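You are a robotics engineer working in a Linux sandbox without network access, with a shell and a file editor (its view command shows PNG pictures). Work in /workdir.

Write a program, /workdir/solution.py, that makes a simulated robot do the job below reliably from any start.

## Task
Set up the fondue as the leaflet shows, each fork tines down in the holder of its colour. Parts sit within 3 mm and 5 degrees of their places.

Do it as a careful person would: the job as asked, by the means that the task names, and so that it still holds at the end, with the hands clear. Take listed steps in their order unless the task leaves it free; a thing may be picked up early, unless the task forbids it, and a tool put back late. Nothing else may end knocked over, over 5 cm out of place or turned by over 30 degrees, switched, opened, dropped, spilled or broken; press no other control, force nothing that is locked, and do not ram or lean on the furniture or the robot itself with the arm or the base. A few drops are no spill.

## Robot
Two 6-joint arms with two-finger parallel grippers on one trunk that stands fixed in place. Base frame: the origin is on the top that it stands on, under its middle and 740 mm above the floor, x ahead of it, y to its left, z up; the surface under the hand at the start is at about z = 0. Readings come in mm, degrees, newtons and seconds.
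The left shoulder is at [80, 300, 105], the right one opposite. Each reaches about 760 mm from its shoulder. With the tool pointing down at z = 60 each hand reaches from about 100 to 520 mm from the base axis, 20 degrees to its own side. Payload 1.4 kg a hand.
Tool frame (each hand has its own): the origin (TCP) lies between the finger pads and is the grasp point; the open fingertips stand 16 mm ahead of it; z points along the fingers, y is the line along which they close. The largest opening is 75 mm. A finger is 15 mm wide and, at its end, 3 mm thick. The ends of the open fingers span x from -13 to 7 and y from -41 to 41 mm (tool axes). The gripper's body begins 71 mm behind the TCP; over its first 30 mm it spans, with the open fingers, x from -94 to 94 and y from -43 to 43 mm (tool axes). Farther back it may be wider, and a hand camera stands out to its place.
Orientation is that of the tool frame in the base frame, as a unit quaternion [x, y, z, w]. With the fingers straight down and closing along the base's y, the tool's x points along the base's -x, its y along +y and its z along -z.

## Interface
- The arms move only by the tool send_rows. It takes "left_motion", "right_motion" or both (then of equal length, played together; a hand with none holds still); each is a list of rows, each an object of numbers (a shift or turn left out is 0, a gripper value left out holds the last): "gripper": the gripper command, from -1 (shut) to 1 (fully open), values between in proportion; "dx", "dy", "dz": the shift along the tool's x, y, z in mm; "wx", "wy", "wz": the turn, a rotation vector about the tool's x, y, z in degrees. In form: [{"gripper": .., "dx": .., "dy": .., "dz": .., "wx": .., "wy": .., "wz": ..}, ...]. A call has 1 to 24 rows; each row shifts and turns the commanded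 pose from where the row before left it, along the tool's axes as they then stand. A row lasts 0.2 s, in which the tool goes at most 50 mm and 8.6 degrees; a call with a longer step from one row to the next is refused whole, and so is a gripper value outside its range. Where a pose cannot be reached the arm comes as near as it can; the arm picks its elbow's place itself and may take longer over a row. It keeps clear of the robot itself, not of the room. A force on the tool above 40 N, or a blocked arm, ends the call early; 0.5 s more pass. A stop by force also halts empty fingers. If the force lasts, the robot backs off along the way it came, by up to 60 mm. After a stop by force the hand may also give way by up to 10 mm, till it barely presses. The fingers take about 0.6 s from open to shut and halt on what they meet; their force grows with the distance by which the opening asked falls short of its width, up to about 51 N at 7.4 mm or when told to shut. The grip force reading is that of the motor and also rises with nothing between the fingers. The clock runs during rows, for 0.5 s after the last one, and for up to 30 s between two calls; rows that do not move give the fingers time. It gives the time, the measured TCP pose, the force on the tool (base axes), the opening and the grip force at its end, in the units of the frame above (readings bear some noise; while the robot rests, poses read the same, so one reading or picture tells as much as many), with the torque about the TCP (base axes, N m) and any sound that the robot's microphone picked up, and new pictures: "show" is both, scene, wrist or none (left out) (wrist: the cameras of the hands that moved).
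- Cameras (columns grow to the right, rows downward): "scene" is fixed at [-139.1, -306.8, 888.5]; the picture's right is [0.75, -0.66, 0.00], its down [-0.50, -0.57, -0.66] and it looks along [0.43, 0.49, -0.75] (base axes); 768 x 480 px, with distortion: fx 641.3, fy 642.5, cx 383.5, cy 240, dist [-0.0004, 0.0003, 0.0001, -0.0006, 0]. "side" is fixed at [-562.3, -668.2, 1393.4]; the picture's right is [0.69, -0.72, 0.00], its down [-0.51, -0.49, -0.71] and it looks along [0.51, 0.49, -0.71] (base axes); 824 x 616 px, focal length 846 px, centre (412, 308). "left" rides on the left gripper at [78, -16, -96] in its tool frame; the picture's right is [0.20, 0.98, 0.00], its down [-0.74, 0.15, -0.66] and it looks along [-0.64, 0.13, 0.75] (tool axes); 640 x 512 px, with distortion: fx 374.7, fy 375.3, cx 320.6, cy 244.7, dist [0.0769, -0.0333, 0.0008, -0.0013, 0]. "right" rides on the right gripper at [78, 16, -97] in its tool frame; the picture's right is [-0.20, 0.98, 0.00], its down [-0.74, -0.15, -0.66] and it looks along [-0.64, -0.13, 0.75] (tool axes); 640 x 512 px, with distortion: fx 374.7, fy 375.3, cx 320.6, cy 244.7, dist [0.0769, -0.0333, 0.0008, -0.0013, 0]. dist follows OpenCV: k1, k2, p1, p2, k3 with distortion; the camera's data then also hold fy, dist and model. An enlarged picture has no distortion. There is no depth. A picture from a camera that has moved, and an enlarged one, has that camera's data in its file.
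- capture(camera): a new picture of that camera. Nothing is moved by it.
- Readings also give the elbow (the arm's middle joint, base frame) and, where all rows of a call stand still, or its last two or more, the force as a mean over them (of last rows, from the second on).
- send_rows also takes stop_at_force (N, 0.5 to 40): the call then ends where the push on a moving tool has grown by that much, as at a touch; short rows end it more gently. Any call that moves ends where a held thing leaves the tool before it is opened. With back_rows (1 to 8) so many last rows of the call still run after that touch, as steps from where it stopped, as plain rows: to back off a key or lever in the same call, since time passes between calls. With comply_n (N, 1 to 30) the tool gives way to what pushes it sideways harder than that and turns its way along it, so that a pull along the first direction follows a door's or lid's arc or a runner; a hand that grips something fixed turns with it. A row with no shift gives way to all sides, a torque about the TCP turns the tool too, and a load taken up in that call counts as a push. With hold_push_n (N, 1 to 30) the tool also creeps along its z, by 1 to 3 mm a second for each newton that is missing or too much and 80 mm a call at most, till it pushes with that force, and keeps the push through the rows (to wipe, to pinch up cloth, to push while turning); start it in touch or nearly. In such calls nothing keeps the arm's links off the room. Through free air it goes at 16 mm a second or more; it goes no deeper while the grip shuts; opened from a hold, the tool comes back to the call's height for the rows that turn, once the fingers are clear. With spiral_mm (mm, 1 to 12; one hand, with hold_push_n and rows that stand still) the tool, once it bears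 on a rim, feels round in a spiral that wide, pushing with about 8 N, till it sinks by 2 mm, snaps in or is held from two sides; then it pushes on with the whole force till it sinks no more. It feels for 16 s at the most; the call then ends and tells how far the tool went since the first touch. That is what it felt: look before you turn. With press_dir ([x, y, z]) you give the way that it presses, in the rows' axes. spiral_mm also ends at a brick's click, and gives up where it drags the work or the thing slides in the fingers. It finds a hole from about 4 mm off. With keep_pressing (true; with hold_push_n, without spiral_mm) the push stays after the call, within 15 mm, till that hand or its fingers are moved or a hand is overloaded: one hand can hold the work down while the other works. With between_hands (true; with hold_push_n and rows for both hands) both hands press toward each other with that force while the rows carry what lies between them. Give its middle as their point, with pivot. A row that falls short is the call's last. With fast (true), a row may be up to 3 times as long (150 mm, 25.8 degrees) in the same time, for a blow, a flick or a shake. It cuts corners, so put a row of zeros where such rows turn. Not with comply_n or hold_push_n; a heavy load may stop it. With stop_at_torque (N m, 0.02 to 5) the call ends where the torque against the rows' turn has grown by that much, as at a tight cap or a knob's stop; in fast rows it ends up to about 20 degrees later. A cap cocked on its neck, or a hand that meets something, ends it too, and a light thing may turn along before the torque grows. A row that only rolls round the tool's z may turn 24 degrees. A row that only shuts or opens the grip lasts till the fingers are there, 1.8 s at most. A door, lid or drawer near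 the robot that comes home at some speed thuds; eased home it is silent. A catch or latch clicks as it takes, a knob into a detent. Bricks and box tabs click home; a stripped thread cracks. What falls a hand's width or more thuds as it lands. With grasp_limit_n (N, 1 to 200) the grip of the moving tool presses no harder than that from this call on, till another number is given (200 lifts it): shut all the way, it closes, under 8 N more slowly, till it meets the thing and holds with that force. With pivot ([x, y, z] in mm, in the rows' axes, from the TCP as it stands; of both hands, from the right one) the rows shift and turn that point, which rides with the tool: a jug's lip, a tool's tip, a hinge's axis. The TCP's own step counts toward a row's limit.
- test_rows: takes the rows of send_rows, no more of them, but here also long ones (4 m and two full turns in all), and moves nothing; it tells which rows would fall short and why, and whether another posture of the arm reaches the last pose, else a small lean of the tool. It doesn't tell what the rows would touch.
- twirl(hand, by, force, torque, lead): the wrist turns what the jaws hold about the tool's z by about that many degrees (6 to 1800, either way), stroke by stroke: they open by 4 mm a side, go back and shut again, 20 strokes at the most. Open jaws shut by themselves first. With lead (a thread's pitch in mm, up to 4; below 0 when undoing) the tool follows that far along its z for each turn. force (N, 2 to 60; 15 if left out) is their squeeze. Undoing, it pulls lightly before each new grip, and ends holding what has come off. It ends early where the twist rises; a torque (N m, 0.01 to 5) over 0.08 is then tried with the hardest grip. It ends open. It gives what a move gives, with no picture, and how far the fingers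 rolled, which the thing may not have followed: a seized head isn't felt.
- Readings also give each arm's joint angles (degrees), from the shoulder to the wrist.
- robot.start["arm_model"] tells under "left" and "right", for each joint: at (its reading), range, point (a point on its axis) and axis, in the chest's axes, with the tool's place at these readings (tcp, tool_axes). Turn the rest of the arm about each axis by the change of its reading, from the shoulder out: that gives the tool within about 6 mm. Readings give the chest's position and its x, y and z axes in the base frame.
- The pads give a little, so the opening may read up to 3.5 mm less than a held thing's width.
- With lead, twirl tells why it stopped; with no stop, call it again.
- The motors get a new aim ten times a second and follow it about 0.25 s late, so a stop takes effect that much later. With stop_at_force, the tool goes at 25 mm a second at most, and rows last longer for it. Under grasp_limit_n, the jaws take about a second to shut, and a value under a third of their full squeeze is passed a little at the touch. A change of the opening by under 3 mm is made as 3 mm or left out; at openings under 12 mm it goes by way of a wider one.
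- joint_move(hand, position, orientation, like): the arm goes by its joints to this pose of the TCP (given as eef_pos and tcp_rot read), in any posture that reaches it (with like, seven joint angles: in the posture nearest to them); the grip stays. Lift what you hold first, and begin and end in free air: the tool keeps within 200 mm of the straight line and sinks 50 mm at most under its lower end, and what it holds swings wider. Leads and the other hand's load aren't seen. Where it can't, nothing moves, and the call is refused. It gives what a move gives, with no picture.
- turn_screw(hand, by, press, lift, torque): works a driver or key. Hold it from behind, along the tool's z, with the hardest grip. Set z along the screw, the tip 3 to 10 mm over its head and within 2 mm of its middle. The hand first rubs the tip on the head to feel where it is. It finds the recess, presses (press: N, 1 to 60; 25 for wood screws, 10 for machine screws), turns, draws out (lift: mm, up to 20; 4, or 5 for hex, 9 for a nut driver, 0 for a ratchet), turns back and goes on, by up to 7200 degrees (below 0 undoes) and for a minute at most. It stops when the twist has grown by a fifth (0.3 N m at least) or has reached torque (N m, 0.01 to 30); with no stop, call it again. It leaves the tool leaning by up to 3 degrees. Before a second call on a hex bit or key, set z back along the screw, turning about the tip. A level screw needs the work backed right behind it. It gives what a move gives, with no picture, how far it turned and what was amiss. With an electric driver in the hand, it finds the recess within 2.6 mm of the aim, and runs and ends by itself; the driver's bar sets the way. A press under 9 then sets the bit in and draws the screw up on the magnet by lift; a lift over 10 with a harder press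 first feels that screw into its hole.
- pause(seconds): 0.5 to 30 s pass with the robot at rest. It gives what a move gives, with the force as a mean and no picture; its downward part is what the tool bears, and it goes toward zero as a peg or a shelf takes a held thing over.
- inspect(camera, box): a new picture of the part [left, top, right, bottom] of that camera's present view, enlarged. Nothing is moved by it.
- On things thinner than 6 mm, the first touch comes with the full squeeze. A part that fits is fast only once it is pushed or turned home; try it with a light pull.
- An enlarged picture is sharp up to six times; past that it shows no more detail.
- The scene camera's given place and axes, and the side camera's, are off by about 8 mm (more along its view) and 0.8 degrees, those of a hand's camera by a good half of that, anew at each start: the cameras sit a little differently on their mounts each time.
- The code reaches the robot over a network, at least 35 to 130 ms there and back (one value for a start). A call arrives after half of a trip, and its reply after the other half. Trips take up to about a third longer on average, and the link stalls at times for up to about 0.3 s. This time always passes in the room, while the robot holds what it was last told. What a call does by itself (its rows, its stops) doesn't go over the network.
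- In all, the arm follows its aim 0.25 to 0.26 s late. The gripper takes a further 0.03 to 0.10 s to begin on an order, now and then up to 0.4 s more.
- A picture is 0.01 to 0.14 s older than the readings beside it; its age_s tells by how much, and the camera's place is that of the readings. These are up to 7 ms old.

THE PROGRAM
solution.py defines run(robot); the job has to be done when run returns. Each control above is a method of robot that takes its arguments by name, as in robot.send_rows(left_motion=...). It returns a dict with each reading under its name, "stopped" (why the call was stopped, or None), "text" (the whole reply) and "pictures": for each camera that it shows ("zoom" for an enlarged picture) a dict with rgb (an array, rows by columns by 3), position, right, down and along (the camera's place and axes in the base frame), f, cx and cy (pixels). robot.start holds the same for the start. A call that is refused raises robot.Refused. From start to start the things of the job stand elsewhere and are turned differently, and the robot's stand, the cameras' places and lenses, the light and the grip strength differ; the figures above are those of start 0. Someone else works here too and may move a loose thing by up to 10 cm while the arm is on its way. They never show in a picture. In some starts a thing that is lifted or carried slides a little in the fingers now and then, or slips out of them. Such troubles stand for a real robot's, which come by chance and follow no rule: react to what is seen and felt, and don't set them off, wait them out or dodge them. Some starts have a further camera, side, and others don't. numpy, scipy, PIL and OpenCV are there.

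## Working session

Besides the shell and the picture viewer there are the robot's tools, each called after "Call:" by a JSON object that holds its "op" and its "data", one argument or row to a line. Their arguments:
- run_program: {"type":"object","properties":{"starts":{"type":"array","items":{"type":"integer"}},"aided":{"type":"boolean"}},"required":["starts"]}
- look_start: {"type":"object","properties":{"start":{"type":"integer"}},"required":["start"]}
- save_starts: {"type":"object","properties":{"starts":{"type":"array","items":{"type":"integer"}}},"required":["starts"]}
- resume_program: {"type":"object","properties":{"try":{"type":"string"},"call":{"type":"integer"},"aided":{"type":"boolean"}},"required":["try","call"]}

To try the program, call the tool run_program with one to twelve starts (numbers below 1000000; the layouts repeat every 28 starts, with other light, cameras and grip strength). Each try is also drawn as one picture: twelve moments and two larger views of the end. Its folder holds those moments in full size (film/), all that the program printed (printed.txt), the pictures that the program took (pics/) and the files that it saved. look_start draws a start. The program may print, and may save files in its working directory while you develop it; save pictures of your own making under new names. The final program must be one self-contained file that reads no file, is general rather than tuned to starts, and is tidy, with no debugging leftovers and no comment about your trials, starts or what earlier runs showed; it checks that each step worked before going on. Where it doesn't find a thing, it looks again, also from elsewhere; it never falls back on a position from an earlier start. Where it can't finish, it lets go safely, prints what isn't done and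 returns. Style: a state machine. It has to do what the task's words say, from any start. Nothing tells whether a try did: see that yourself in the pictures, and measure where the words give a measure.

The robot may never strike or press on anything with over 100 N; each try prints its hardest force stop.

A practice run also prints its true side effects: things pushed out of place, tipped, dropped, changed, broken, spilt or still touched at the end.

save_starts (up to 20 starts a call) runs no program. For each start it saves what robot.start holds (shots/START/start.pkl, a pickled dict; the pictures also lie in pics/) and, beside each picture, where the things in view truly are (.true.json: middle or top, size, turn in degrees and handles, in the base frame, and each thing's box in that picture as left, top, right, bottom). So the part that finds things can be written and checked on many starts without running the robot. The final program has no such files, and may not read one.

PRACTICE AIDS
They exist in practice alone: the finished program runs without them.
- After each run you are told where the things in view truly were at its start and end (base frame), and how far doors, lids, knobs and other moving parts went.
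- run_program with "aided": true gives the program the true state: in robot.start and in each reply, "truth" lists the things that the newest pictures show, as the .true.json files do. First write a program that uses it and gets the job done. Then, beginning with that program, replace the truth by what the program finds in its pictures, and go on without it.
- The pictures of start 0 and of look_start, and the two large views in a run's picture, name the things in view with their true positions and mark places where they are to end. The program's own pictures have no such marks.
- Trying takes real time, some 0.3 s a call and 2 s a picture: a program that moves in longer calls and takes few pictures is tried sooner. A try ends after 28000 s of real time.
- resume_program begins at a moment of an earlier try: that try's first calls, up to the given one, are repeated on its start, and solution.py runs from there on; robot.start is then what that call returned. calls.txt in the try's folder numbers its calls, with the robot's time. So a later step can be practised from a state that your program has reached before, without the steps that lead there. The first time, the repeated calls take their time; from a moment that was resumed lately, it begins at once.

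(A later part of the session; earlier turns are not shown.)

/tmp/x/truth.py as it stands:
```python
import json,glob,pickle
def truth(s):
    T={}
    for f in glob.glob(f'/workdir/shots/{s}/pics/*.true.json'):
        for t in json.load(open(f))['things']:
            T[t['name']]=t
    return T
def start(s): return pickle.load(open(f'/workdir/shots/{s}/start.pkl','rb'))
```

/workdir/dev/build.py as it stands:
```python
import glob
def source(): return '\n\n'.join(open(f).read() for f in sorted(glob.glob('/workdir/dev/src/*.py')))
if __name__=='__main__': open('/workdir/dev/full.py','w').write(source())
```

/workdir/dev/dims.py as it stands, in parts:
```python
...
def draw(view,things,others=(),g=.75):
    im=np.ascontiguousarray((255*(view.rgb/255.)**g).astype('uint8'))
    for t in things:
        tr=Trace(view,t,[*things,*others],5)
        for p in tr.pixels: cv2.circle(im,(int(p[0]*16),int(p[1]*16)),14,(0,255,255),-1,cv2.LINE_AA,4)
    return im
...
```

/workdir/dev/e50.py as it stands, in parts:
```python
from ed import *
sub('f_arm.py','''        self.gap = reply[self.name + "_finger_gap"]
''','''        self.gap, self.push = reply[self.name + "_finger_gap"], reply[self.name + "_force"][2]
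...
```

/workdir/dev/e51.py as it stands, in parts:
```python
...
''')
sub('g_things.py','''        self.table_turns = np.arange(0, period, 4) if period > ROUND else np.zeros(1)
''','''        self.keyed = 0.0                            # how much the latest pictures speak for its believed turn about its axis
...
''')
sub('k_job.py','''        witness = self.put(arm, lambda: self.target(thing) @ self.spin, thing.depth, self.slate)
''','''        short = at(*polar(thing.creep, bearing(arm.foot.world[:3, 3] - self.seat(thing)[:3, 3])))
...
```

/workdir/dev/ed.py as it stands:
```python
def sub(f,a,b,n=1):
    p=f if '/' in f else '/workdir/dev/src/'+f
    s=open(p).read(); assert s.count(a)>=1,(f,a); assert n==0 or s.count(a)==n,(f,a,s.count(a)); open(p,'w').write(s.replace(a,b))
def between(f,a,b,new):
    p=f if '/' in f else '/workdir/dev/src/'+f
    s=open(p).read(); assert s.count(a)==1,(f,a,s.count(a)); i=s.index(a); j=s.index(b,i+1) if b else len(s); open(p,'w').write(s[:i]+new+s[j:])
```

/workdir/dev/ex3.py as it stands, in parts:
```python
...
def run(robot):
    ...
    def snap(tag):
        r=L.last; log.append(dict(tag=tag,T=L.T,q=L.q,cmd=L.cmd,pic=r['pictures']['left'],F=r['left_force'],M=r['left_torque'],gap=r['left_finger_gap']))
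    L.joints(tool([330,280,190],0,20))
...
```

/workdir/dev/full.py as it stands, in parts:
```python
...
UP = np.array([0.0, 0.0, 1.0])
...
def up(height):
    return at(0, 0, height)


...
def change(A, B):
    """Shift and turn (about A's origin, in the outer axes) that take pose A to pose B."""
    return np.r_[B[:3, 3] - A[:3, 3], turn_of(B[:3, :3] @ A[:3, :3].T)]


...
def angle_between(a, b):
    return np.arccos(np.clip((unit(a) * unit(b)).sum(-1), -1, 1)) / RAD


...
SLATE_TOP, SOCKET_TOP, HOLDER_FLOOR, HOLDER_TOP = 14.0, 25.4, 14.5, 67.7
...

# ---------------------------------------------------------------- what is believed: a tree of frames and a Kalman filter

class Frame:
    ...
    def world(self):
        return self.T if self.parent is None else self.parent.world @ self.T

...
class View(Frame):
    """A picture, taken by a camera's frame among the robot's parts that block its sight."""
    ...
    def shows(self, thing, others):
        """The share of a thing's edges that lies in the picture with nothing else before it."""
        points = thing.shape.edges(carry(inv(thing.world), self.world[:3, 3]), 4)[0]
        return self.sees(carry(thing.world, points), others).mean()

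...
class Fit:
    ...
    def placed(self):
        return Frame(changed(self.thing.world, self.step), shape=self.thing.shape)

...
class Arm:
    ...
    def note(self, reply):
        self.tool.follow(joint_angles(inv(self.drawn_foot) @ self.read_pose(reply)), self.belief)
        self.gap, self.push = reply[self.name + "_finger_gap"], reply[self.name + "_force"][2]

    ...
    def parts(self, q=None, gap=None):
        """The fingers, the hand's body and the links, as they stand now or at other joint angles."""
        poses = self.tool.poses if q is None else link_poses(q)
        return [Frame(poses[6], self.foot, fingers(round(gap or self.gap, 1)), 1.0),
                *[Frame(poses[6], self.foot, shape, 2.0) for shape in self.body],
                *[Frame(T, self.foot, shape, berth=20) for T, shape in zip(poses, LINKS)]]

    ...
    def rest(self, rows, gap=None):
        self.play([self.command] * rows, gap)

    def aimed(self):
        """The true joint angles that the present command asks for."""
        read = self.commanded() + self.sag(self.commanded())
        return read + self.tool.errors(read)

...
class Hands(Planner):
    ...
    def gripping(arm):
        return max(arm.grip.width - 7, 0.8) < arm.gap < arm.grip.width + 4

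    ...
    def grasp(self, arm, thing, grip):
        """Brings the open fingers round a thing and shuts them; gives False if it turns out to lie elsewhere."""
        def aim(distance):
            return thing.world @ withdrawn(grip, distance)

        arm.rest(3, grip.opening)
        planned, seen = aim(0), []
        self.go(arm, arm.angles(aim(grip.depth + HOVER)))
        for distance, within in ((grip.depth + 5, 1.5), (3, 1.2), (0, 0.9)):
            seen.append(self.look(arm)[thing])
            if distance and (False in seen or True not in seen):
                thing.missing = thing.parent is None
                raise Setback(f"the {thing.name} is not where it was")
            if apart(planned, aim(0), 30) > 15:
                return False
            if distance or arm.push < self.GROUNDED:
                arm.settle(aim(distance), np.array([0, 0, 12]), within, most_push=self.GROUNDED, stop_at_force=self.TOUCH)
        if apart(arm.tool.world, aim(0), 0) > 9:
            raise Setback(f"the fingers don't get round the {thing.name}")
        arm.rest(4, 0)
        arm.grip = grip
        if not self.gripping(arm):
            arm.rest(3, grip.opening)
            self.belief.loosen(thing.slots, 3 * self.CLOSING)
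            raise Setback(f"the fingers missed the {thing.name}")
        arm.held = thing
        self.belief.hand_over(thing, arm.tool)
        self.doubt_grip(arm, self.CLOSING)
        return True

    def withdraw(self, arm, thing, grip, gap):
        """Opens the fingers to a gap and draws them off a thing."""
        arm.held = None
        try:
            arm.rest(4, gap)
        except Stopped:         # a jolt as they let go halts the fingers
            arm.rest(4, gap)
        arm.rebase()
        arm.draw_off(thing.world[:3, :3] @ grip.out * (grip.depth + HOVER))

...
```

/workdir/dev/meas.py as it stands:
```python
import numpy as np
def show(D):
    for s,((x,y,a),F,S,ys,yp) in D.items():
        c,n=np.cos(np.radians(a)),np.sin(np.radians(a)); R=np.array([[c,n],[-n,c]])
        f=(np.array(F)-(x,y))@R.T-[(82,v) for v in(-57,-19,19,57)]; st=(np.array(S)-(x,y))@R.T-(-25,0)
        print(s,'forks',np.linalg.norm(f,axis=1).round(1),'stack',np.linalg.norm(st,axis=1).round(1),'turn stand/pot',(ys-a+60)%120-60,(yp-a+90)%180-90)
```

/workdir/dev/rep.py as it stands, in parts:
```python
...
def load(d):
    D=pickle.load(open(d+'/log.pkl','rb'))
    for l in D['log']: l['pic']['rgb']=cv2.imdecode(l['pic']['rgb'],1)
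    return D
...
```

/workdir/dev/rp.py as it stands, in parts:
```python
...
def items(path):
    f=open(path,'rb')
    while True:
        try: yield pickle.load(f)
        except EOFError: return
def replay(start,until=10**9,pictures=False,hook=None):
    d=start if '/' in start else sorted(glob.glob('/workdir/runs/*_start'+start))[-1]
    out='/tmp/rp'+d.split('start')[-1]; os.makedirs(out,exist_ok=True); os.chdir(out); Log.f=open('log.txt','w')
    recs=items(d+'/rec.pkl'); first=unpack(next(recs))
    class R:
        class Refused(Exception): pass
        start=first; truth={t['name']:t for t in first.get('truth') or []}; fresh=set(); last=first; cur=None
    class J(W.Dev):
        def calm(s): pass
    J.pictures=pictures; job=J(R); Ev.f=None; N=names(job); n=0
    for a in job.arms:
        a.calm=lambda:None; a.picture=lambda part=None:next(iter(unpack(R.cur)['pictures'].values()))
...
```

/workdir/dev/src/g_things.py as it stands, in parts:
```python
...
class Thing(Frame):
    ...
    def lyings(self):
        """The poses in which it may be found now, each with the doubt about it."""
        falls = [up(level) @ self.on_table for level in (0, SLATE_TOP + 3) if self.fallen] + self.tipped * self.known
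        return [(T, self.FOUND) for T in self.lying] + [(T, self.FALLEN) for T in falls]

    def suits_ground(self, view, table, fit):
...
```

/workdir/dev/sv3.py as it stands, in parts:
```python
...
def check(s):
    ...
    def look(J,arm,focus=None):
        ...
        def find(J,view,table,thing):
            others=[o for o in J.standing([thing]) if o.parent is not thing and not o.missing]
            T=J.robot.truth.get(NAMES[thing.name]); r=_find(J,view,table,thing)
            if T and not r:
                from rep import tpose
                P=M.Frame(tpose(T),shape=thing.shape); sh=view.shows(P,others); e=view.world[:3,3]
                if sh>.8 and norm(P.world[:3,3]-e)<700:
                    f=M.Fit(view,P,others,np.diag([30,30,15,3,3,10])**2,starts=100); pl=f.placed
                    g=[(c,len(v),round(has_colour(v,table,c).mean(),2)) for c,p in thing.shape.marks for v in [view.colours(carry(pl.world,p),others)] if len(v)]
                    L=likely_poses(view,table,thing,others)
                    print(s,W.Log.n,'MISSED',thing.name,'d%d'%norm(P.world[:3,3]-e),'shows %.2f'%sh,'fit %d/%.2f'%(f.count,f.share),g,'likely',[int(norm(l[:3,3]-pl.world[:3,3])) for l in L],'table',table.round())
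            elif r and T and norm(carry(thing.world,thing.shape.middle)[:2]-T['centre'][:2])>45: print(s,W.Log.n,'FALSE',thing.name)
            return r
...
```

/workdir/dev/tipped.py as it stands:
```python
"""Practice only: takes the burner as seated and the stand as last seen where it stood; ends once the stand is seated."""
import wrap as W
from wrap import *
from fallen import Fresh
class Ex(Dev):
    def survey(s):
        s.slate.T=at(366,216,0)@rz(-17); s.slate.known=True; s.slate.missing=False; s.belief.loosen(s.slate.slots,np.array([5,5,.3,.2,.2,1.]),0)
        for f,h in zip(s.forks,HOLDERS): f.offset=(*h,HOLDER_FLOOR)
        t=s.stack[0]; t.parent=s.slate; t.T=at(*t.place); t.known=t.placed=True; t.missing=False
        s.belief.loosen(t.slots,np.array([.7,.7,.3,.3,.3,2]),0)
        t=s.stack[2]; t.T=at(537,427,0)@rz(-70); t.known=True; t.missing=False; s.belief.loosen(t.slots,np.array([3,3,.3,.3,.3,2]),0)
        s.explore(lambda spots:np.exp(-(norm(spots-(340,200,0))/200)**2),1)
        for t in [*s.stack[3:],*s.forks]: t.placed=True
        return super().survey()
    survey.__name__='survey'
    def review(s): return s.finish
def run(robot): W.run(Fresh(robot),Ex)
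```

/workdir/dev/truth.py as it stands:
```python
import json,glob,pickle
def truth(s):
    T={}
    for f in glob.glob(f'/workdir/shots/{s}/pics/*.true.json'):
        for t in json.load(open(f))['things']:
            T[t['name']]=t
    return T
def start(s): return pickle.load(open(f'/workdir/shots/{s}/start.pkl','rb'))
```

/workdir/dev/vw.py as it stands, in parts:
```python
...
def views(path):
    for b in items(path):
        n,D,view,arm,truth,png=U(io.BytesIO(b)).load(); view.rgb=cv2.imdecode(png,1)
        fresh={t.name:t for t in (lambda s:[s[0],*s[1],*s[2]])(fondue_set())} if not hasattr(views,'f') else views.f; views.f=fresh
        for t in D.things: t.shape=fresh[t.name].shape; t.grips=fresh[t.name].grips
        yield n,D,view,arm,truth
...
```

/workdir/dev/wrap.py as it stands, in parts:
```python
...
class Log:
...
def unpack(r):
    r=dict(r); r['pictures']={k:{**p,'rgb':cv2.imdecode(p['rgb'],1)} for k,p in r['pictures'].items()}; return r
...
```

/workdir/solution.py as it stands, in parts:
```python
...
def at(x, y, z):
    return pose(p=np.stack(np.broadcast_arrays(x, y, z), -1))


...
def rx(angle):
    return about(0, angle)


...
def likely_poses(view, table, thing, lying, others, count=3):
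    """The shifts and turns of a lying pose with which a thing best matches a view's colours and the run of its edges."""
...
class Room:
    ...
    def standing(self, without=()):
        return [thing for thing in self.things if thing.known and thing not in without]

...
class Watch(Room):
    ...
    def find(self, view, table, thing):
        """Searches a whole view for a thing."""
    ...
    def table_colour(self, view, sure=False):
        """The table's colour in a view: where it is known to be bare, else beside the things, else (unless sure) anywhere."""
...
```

```bash
cd /workdir/dev; cat > m037.py <<'E'
from meas import show
show({444:((380,204,91),[(438,289),(399,284),(362,288),(322,289)],[(380,178),(381,179),(380,179),(380,178),(380,178),(380,178)],-149,-90),
445:((387,184,0),[(468,124),(472,169),(466,200),(465,244)],[(362,184),(363,183),(362,183),(361,183),(361,183),(361,183)],-120,1),
447:((447,227,-90),[(390,141),(428,141),(463,142),(504,141)],[(447,253),(447,252),(447,252),(448,251),(448,251),(448,252)],-90,-90),
448:((423,213,-94),[(362,132),(401,130),(436,126),(474,123)],[(425,238),(426,239),(425,238),(425,238),(425,238),(426,238)],-94,85),
449:((359,401,-164),[(263,429),(272,394),(282,358),(293,322)],[(384,408),(383,408),(383,408),(383,409),(383,409),(383,409)],-44,17),
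450:((316,226,9),[(406,179),(401,224),(397,259),(386,299)],[(291,222),(291,222),(291,221),(291,221),(291,221),(291,221)],-111,9),
451:((447,227,-90),[(393,143),(430,148),(469,145),(501,142)],[(447,252),(447,252),(447,252),(446,253),(446,253),(447,253)],150,-91),
452:((447,227,-90),[(393,142),(430,142),(469,146),(503,141)],[(447,252),(447,252),(447,252),(448,252),(448,252),(448,252)],-90,91),
453:((275,172,8),[(362,124),(361,163),(351,199),(348,245)],[(251,169),(251,169),(251,169),(252,170),(252,170),(252,169)],128,8),
455:((354,184,-177),[(267,234),(271,195),(273,157),(276,119)],[(379,185),(379,184),(379,186),(379,185),(379,185),(379,185)],-177,4),
466:((340,247,81),[(409,315),(373,329),(336,334),(298,340)],[(337,221),(337,221),(336,222),(337,222),(337,222),(338,222)],-39,-99)})
E
python m037.py; grep -n "HOLDER_FLOOR\|HOLDER_TOP =" src/b_shapes.py | head -3; grep -h "MISFIT.*fork" ../runs/020_*/log.txt | grep -o "TRUE.*" | awk '{print $NF}' | sort | uniq -c
```

```text
444 forks [3.2 2.7 3.4 4. ] stack [1.1 0.6 0.4 1.1 1.1 1.1] turn stand/pot 0 -1
445 forks [3.2 5.  4.2 5. ] stack [0.  1.4 1.  1.4 1.4 1.4] turn stand/pot 0 1
447 forks [4.  4.  4.2 4. ] stack [1.  0.  0.  1.4 1.4 1. ] turn stand/pot 0 0
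448 forks [3.5 3.7 3.9 4.2] stack [0.3 1.6 0.3 0.3 0.3 1.3] turn stand/pot 0 -1
449 forks [4.4 4.  4.  3.3] stack [1.  0.1 0.1 1.1 1.1 1.1] turn stand/pot 0 1
450 forks [3.5 4.1 3.3 4.4] stack [0.3 0.3 1.1 1.1 1.1 1.1] turn stand/pot 0 0
451 forks [3.6 3.6 3.  4.2] stack [0.  0.  0.  1.4 1.4 1. ] turn stand/pot 0 -1
452 forks [4.2 3.6 3.2 4.1] stack [0. 0. 0. 1. 1. 1.] turn stand/pot 0 1
453 forks [3.7 2.7 4.1 5.1] stack [0.9 0.9 0.9 2.3 2.3 1.8] turn stand/pot 0 0
455 forks [3.4 3.7 3.7 3.9] stack [0.3 1.3 0.7 0.3 0.3 0.3] turn stand/pot 0 1
466 forks [4.1 4.2 3.6 3.4] stack [1.6 1.6 0.3 1.  1.  1.9] turn stand/pot 0 0
20:SLATE_TOP, SOCKET_TOP, HOLDER_FLOOR, HOLDER_TOP = 14.0, 25.4, 14.5, 67.7
     72 2
    100 3
     20 4
```

```bash
cd /workdir/dev; python - <<'E'
from ed import sub
sub('f_arm.py','''    def aimed(self):
''','''    def move_fingers(self, gap):
        """Opens or shuts the fingers; tells whether that went without a jolt, which halts them."""
        try:
            self.rest(4, gap)
        except Stopped:
            return False
        return True

    def aimed(self):
''')
sub('k_job.py','''        try:
            arm.rest(4, gap)
        except Stopped:         # a jolt as they let go halts the fingers
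            arm.rest(4, gap)
''','''        if not arm.move_fingers(gap):
            arm.rest(4, gap)
''')
sub('k_job.py','''        arm.rest(4, 0)
        arm.grip = grip
        if not self.gripping(arm):
''','''        arm.grip = grip
        if not (arm.move_fingers(0) and self.gripping(arm)):
''')
E
python build.py; awk 'length>140' full.py; cat fr.py; cat vw.py | head -30; ls /tmp/*.pkl /tmp/vw* 2>/dev/null | head
```

```text
"""fr.py: runs find itself for each loose fork in the stored views; recall and errors"""
from vw import *
os.makedirs('/tmp/fr',exist_ok=True)
for name in sys.argv[1:]:
    out=[]
    for n,J,view,arm,truth in views('/workdir/dev/views/'+name):
        table=J.table_colour(view); J.belief.learn=lambda fit:setattr(J,'got',fit); J.belief.loosen=lambda *a:None
        for t in J.forks:
            if not t.known or t.missing or t.parent is not None: continue
            T=t.T; mid=carry(T,(0,0,100)); d=view.world[:3,3]-mid; sh=view.shows(t,J.standing([t]))
            if sh<.8 and t.name[0]!='w': continue
            ok=J.find(view,table,t); P=J.got.placed.world if ok else None; t.T=T
            out.append(dict(run=name,n=n,thing=t.name,shows=sh,dist=norm(d),elev=unit(d)[2],z=mid[2]-J.slate.world[2,3],ok=ok,off=None if P is None else carry(inv(T),carry(P,(0,0,100)))-(0,0,100),turn=None if P is None else angle_between(P[:3,2],T[:3,2]),dazzled=view.dazzled))
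    pickle.dump(out,open('/tmp/fr/'+name,'wb'))
"""vw.py RUNDIR...: stores the belief and picture of the wide looks of recorded runs in views/"""
import sys,pickle,copy,io
from rp import *
class P(pickle.Pickler):
    def persistent_id(p,o): return 'x' if o is p.R or o is p.R.Refused or getattr(o,'__name__','')=='<lambda>' else None
class U(pickle.Unpickler):
    def persistent_load(u,k): return None
def views(path):
    for b in items(path):
        n,D,view,arm,truth,png=U(io.BytesIO(b)).load(); view.rgb=cv2.imdecode(png,1)
        fresh={t.name:t for t in (lambda s:[s[0],*s[1],*s[2]])(fondue_set())} if not hasattr(views,'f') else views.f; views.f=fresh
        for t in D.things: t.shape=fresh[t.name].shape; t.grips=fresh[t.name].grips
        yield n,D,view,arm,truth
if __name__=='__main__':
  for d in sys.argv[1:]:
    d=os.path.abspath(os.path.join('/workdir/runs',d)); out=open('/workdir/dev/views/%s.pkl'%os.path.basename(d),'wb'); c=[0,0]
    def hook(J,arm,focus,v,R):
        if focus: return
        view=J.lastview; c[0]+=1
        if view.world[2,3]<230 and c[0]%4 or arm.held and c[0]%4: return
        D=M.Job.__new__(M.Job); D.__dict__.update(J.__dict__); D.lastview=None
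        V=copy.copy(view); png=cv2.imencode('.png',V.rgb)[1]; V.rgb=None; V.__dict__.pop('levels',0); V.__dict__.pop('glare',0)
        G=[t.grips for t in J.things]
        for t in J.things: t.grips=()
        f=io.BytesIO(); p=P(f); p.R=R; p.dump((Log.n,D,V,arm.name,R.truth,png)); pickle.dump(f.getvalue(),out); c[1]+=1
        for t,g in zip(J.things,G): t.grips=g
    try: replay(d,10**9,False,hook)
    except Exception as e: print(d,'ERR',repr(e)[:100])
    out.close(); print(d,c,flush=True)
/tmp/dims_58.pkl
/tmp/dims_62.pkl
/tmp/dims_64.pkl
/tmp/dims_65.pkl
/tmp/dims_68.pkl
/tmp/dims_69.pkl
/tmp/dims_70.pkl
/tmp/dims_71.pkl
/tmp/dims_73.pkl
/tmp/dims_75.pkl
```

```bash
cd /workdir/dev; ls views | wc -l; ls views | tr '\n' ' '; cat > ft.py <<'E'
"""ft.py: old against new likely_poses, and false finds of a tipped stand, on stored views"""
from vw import *
import time,types
O=types.ModuleType('old'); exec(open('/workdir/runs/037_start444/solution.py').read(),O.__dict__)
same=diff=fp=n_fp=0; t0=time.time(); tt=[]
for name in sys.argv[1:]:
    for k,(n,J,view,arm,truth) in enumerate(views('/workdir/dev/views/'+name)):
        if time.time()-t0>480: break
        table=J.table_colour(view); J.belief.learn=lambda fit:setattr(J,'got',fit); J.belief.loosen=lambda *a:None
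        if k<3:
            for t in [J.slate,*J.stack,J.forks[0]]:
                others=[o for o in J.standing([t]) if o.parent is not t]
                t.table_turns=np.arange(0,360,4) if t in J.forks else np.arange(0,t.period,4) if t.period>15 else np.zeros(1)
                for L in t.lying:
                    a,b=O.likely_poses(view,table,t,L,others),likely_poses(view,table,t,L,others)
                    ok=len(a)==len(b) and all(np.allclose(x,y) for x,y in zip(a,b)); same+=ok; diff+=not ok
                    if not ok: print('diff',name,n,t.name,len(a),len(b))
        if k%3==0:
            t=J.stack[2]; T=t.T; t.lying=[]; t.tipped=[rx(63)@at(0,32,0)]; t.known=True; t.fallen=False; t1=time.time()
            ok=J.find(view,table,t); n_fp+=1; tt.append(time.time()-t1)
            if ok: fp+=1; print('FALSE',name,n,t.T[:3,3],J.got.share,J.got.count)
print(same,diff,'false',fp,'of',n_fp,'time %.1f max %.1f'%(np.mean(tt),max(tt)))
E
export OMP_NUM_THREADS=1 OPENBLAS_NUM_THREADS=1
A=$(ls views | awk 'NR%2==1'); B=$(ls views | awk 'NR%2==0')
(python ft.py $A > /tmp/ft1.txt 2>&1 &); python ft.py $B > /tmp/ft2.txt 2>&1; sleep 10; tail -n 12 /tmp/ft1.txt; tail -n 12 /tmp/ft2.txt
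```

```text
0
numpy/_core/fromnumeric.py:3860: RuntimeWarning: Mean of empty slice.
  return _methods._mean(a, axis=axis, dtype=dtype,
numpy/_core/_methods.py:144: RuntimeWarning: invalid value encountered in scalar divide
  ret = ret.dtype.type(ret / rcount)
Traceback (most recent call last):
  File "/workdir/dev/ft.py", line 22, in <module>
    print(same,diff,'false',fp,'of',n_fp,'time %.1f max %.1f'%(np.mean(tt),max(tt)))
                                                                           ~~~^^^^
ValueError: max() iterable argument is empty
numpy/_core/fromnumeric.py:3860: RuntimeWarning: Mean of empty slice.
  return _methods._mean(a, axis=axis, dtype=dtype,
numpy/_core/_methods.py:144: RuntimeWarning: invalid value encountered in scalar divide
  ret = ret.dtype.type(ret / rcount)
Traceback (most recent call last):
  File "/workdir/dev/ft.py", line 22, in <module>
    print(same,diff,'false',fp,'of',n_fp,'time %.1f max %.1f'%(np.mean(tt),max(tt)))
                                                                           ~~~^^^^
ValueError: max() iterable argument is emptyls: cannot access 'views': No such file or directory
ls: cannot access 'views': No such file or directory
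ls: cannot access 'views': No such file or directory
ls: cannot access 'views': No such file or directory
```

```bash
cd /workdir/dev; mkdir -p views; export OMP_NUM_THREADS=1 OPENBLAS_NUM_THREADS=1
(timeout 500 python vw.py 030_start404 024_start361 024_start373 028_start374 028_start392 > /tmp/v1.txt 2>&1 &); timeout 500 python vw.py 030_start430 024_start376 028_start378 023_start375 023_start377 > /tmp/v2.txt 2>&1; sleep 20; cat /tmp/v1.txt /tmp/v2.txt | cut -c1-200
```

```text
/workdir/runs/030_start404 [50, 18]
/workdir/runs/024_start361 [42, 19]
/workdir/runs/024_start373 [42, 19]
/workdir/runs/028_start374 [49, 27]
/workdir/runs/028_start392 [59, 36]
/workdir/runs/030_start430 [67, 25]
/workdir/runs/024_start376 [46, 23]
/workdir/runs/028_start378 [46, 22]
/workdir/runs/023_start375 [46, 31]
/workdir/runs/023_start377 [40, 18]
```

```bash
cd /workdir/dev; export OMP_NUM_THREADS=1 OPENBLAS_NUM_THREADS=1
A=$(ls views | awk 'NR%2==1'); B=$(ls views | awk 'NR%2==0')
(python ft.py $A > /tmp/ft1.txt 2>&1 &); python ft.py $B > /tmp/ft2.txt 2>&1; sleep 20; tail -n 12 /tmp/ft1.txt; tail -n 12 /tmp/ft2.txt
```

```text
135 0 false 0 of 40 time 0.7 max 1.2
FALSE 028_start392.pkl 280 [394.6 -22.5  28.5] 0.8343949044585988 157
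135 0 false 1 of 43 time 0.6 max 1.2
```

```bash
cd /workdir/dev; cat > ft2.py <<'E'
from vw import *
for n,J,view,arm,truth in views('/workdir/dev/views/028_start392.pkl'):
    if n!=280: continue
    table=J.table_colour(view); J.belief.learn=lambda fit:setattr(J,'got',fit); J.belief.loosen=lambda *a:None
    t=J.stack[2]; t.lying=[]; t.tipped=[rx(63)@at(0,32,0)]; t.known=True; t.fallen=False
    print(J.find(view,table,t)); t.T=J.got.placed.world; print(t.T, view.shows(t,J.standing([t])),view.world[:3,3])
    cv2.imwrite('/workdir/view/a.png',draw(view,J.standing(),[t])[...,::-1])
E
python ft2.py
```

```text
True
[[ -0.2  -0.1   1.  388.9]
 [  0.5  -0.9  -0.  -12.7]
 [  0.8   0.5   0.3  19.7]
 [  0.    0.    0.    1. ]] 0.8179611650485437 [341.4  34.2 412.3]
```

View /workdir/view/a.png

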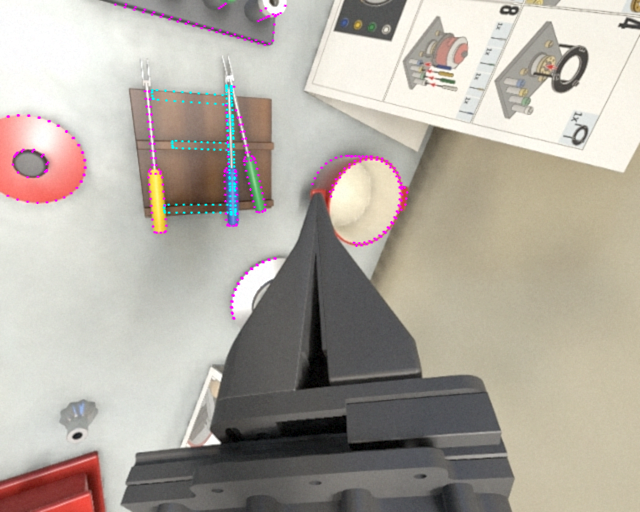

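```bash
cd /workdir/dev; python - <<'E'
from ed import sub
sub('g_things.py','''        falls = [up(level) @ self.on_table for level in (0, SLATE_TOP + 3) if self.fallen] + self.tipped * self.known
        return [(T, self.FOUND) for T in self.lying] + [(T, self.FALLEN) for T in falls]
''','''        falls = [(up(level) @ self.on_table, self.FALLEN) for level in (0, SLATE_TOP + 3) if self.fallen]
        return [(T, self.FOUND) for T in self.lying + self.tipped * self.known] + falls
''')
E
python build.py; ls ../runs/041_start446/snap; cat > ft3.py <<'E'
from rp import *
import tipped
d='/workdir/runs/041_start446'; os.chdir('/tmp'); Log.f=open('/tmp/x.txt','w')
J=load(d+'/snap/0036_pick.pkl'); recs=list(items(d+'/rec.pkl'))
J.belief.learn=lambda fit:setattr(J,'got',fit); J.belief.loosen=lambda *a:None
t=J.stack[2]; T=t.T; print('believed',T[:3,3],angle_between(T[:3,2],UP))
for n,r in enumerate(recs):
    if n==0 or n>135: continue
    if 'left_force' in r:
        for a in J.arms: a.note(r)
    if r.get('name')=='capture' and 20<n<60:
        arm=J.arms[r['call']['camera']=='right']; view=View(next(iter(unpack(r)['pictures'].values())),arm.camera,[p for a in J.arms for p in a.parts()])
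        t.T=T; sh=view.shows(t,[]); t.T=at(537,427,0); ok=J.find(view,J.table_colour(view),t)
        print(n,arm.name,'shows %.2f'%sh,ok,(change(T,J.got.placed.world),J.got.share,J.got.count) if ok else '')
E
python ft3.py; export OMP_NUM_THREADS=1 OPENBLAS_NUM_THREADS=1; sed -i 's/if k<3:/if k<0:/; s/if k%3==0:/if True:/' ft.py
A=$(ls views | awk 'NR%2==1'); B=$(ls views | awk 'NR%2==0')
(python ft.py $A > /tmp/ft1.txt 2>&1 &); python ft.py $B > /tmp/ft2.txt 2>&1; sleep 20; tail -n 12 /tmp/ft1.txt; tail -n 12 /tmp/ft2.txt
```

```text
0024_survey.pkl
0036_pick.pkl
0053_place.pkl
0089_check.pkl
0089_pick.pkl
0110_place.pkl
0133_check.pkl
0133_finish.pkl
believed [507.5 427.7  28. ] 62.67921121508306
21 right shows 0.00 False 
24 left shows 0.94 True (array([ 0.2, -2.8,  0.9,  0. , -0.2, -0.2]), np.float64(0.802547770700637), np.int64(157))
28 right shows 0.00 False 
33 left shows 0.53 False 
36 left shows 0.00 False 
41 left shows 0.80 False 
45 left shows 0.74 False 
48 left shows 0.64 False 
53 left shows 0.76 False 
57 left shows 0.52 False 
0 0 false 0 of 113 time 0.6 max 1.3
0 0 false 0 of 125 time 0.5 max 1.2
```

```bash
cd /workdir/dev; export OMP_NUM_THREADS=1 OPENBLAS_NUM_THREADS=1
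(python sim.py $(seq 0 2 26) > /tmp/s1.txt 2>&1 &); timeout 570 python sim.py $(seq 1 2 27) > /tmp/s2.txt 2>&1; sleep 5; cat /tmp/s1.txt /tmp/s2.txt | grep -v "^The fondue" | sed 's/ \[[^]]*\] w[0-9/]*//g' | cut -c1-170
```

```text
0 bur:L20 fla:L19 sta:L19 pot:R40 (219,140) pot:L20 spl:R40 (219,180) spl:L30 lid:L29 blu:R23 yel:R12 gre:R23 whi:R20 >:L50 | 303 1818 126 34s route 11 max 1 [(1, 26), (2
2 bur:L10 fla:L20 sta:L19 pot:R50 spl:R40 (179,60) spl:L30 lid:L40 blu:R20 >:L82 yel:L23 gre:R20 >:L72 whi:L23 | 309 1986 125 34s route 16 max 2 [(1, 19), (2, 23), (3, 5)
4 bur:L20 fla:L10 sta:L19 pot:R40 (199,20) pot:L20 spl:R9 (219,119) spl:L30 lid:L40 blu:R12 yel:R20 >:L89 gre:R15 (210,-50) gre:R16 whi:R12 (199,-44) whi:R16 | 342 2001 1
6 bur:L20 fla:L10 sta:L19 pot:R50 spl:R29 (199,80) spl:L30 lid:L29 blu:L23 yel:L23 gre:R20 >:L79 whi:L23 | 287 1762 118 34s route 17 max 1 [(1, 15), (2, 16), (3, 8), (4, 
8 bur:L19 fla:L19 sta:L19 pot:L40 spl:R19 (199,20) spl:L20 lid:L40 blu:R28 yel:R26 gre:R28 whi:R15 | 272 1591 114 23s route 8 max 1 [(1, 23), (2, 10), (3, 8), (4, 1), (5,
10 bur:L29 fla:L29 sta:L50 pot:L40 spl:L40 lid:L40 blu:L15 yel:L15 gre:L23 whi:L15 | 265 1646 109 24s route 12 max 1 [(1, 22), (2, 17), (3, 5), (4, 2)] {'leafF': (6, 'l0'
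12 bur:L19 fla:L10 sta:L19 pot:L50 spl:R40 (219,20) spl:L30 lid:L40 blu:R26 yel:R28 gre:R32 whi:R23 | 276 1616 112 24s route 7 max 0 [(1, 20), (2, 17), (3, 4)] {'rest': (
14 bur:L29 fla:L19 sta:L19 pot:L40 spl:R19 (199,-39) spl:L30 lid:L40 blu:R26 yel:R28 gre:R20 >:L89 whi:R15 (184,-19) whi:R23 | 306 1834 126 30s route 12 max 1 [(1, 19), (
16 bur:L20 fla:L20 sta:L19 pot:R40 (199,40) pot:L20 spl:R40 (239,140) spl:L30 lid:L40 blu:R15 yel:R15 gre:R15 whi:R15 | 291 1678 120 28s route 11 max 1 [(1, 22), (2, 16),
18 bur:L40 fla:L19 sta:L19 pot:L50 spl:R19 (180,-39) spl:L40 lid:L40 blu:R10 >:L70 yel:R10 >:L94 gre:R20 >:L67 whi:R10 >:L77 | 329 2113 138 31s route 12 max 1 [(1, 28), (
20 bur:L19 fla:L10 sta:L19 pot:L40 spl:R19 (239,-159) spl:L30 lid:L40 blu:R26 yel:R15 gre:R15 whi:R15 | 272 1618 114 25s route 9 max 1 [(1, 22), (2, 12), (3, 9)] {'mill':
22 bur:L20 fla:L19 sta:L19 pot:R40 spl:R40 lid:L40 blu:R15 yel:L23 gre:R20 >:L78 whi:L20 | 276 1754 112 29s route 15 max 2 [(1, 19), (2, 19), (3, 4), (4, 2), (5, 1)] {'mi
24 bur:L10 fla:L29 sta:L19 pot:R50 spl:R29 (200,80) spl:L30 lid:L29 blu:R20 >:L60 yel:R20 >:L76 gre:R20 >:L89 whi:R20 >:L61 | 330 2108 136 30s route 11 max 0 [(1, 25), (2
26 bur:L9 fla:L19 sta:L19 pot:R50 spl:R29 (319,-139) spl:L30 lid:L29 blu:R20 >:L80 yel:R20 >:L67 gre:R20 >:L89 whi:L23 | 311 1859 130 30s route 11 max 1 [(1, 28), (2, 16)
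1 bur:L0 fla:L19 sta:L40 pot:L30 spl:L40 lid:L29 blu:L11 yel:L15 gre:L23 whi:L15 | 257 1577 104 26s route 12 max 1 [(1, 10), (2, 23), (3, 3), (4, 1)] {'mill': (4, 'r1', [
3 bur:L19 fla:L19 sta:L19 pot:L50 spl:R29 (199,120) spl:L30 lid:L40 blu:R12 yel:R10 >:L68 gre:R15 whi:L18 (199,-44) whi:R16 | 303 1795 126 29s route 12 max 1 [(1, 26), (2
5 bur:L10 fla:L19 sta:L19 pot:R40 spl:R40 lid:L29 blu:R26 yel:R10 >:L81 gre:R20 >:L92 whi:L20 | 292 1903 118 27s route 12 max 2 [(1, 24), (2, 17), (3, 4), (4, 4), (5, 1)]
7 bur:L19 fla:L40 sta:L19 pot:L40 spl:R19 (199,-99) spl:L30 lid:L40 blu:R10 >:L101 yel:R11 gre:R11 whi:R11 | 287 1764 120 29s route 11 max 2 [(1, 24), (2, 11), (3, 9), (4
9 bur:L20 fla:L20 sta:L29 pot:R40 (219,60) pot:L20 spl:R29 (220,80) spl:L30 lid:L40 blu:R12 yel:R20 >:L70 gre:R15 (210,-30) gre:R16 whi:L20 (230,29) whi:R16 | 348 2112 14
11 bur:L19 fla:L20 sta:L19 pot:R50 spl:R40 (460,-19) spl:L39 lid:L40 blu:R11 yel:R10 >:L79 gre:R10 >:L78 whi:R10 >:L85 | 314 1972 130 30s route 11 max 1 [(1, 31), (2, 10)
13 bur:L19 fla:L19 sta:L19 pot:L40 spl:R19 (200,140) spl:L30 lid:L40 blu:R26 yel:R28 gre:R32 whi:R10 >:L75 | 286 1731 120 27s route 10 max 0 [(1, 23), (2, 8), (3, 12), (4
15 bur:L10 fla:L19 sta:L29 pot:R40 (219,100) pot:L20 spl:R29 (239,160) spl:L30 lid:L40 blu:R11 yel:R11 gre:R11 whi:R15 | 294 1758 120 28s route 10 max 1 [(1, 23), (2, 15)
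17 bur:L9 fla:L19 sta:L29 pot:R40 (239,20) pot:L20 spl:R19 (219,-59) spl:L30 lid:L40 blu:R28 yel:R15 gre:R23 whi:R20 >:L83 | 322 2003 130 31s route 12 max 3 [(1, 33), (2,
19 bur:L40 fla:L19 sta:L19 pot:L40 spl:R19 (259,-159) spl:L30 lid:L29 blu:R26 yel:R28 gre:R20 >:L60 whi:L20 (210,89) whi:R23 | 308 1872 128 33s route 15 max 1 [(1, 21), (
21 bur:L19 fla:L19 sta:L19 pot:R50 spl:R19 (199,0) spl:L30 lid:L40 blu:R15 yel:R20 >:L73 gre:R20 >:L65 whi:L20 | 309 1934 126 32s route 13 max 1 [(1, 25), (2, 17), (3, 5)
23 bur:L19 fla:L19 sta:L19 pot:L40 spl:L40 lid:L40 blu:R26 yel:R28 gre:R15 whi:R15 (500,-170) whi:R10 >:L72 | 289 1714 120 24s route 9 max 1 [(1, 24), (2, 13), (3, 8), (4
25 bur:L40 fla:L19 sta:L19 pot:R50 spl:L40 lid:L40 blu:R15 yel:R20 >:L84 gre:R20 >:L78 whi:L20 | 283 1712 116 26s route 12 max 1 [(1, 23), (2, 14), (3, 4), (4, 4)] {}
27 bur:L19 fla:L19 sta:L19 pot:L50 spl:R9 (199,80) spl:L30 lid:L40 blu:R12 yel:R10 >:L79 gre:R15 (335,-200) gre:R16 whi:L20 (249,-99) whi:R16 | 323 1859 134 29s route 12 
```

```bash
cd /workdir/dev; cat /tmp/s1.txt /tmp/s2.txt | grep -c "^The fondue"; python build.py; cp -r src old/src_v18; cp full.py ../solution.py; python -c "import ast;ast.parse(open('../solution.py').read())"
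```

```text
28
```

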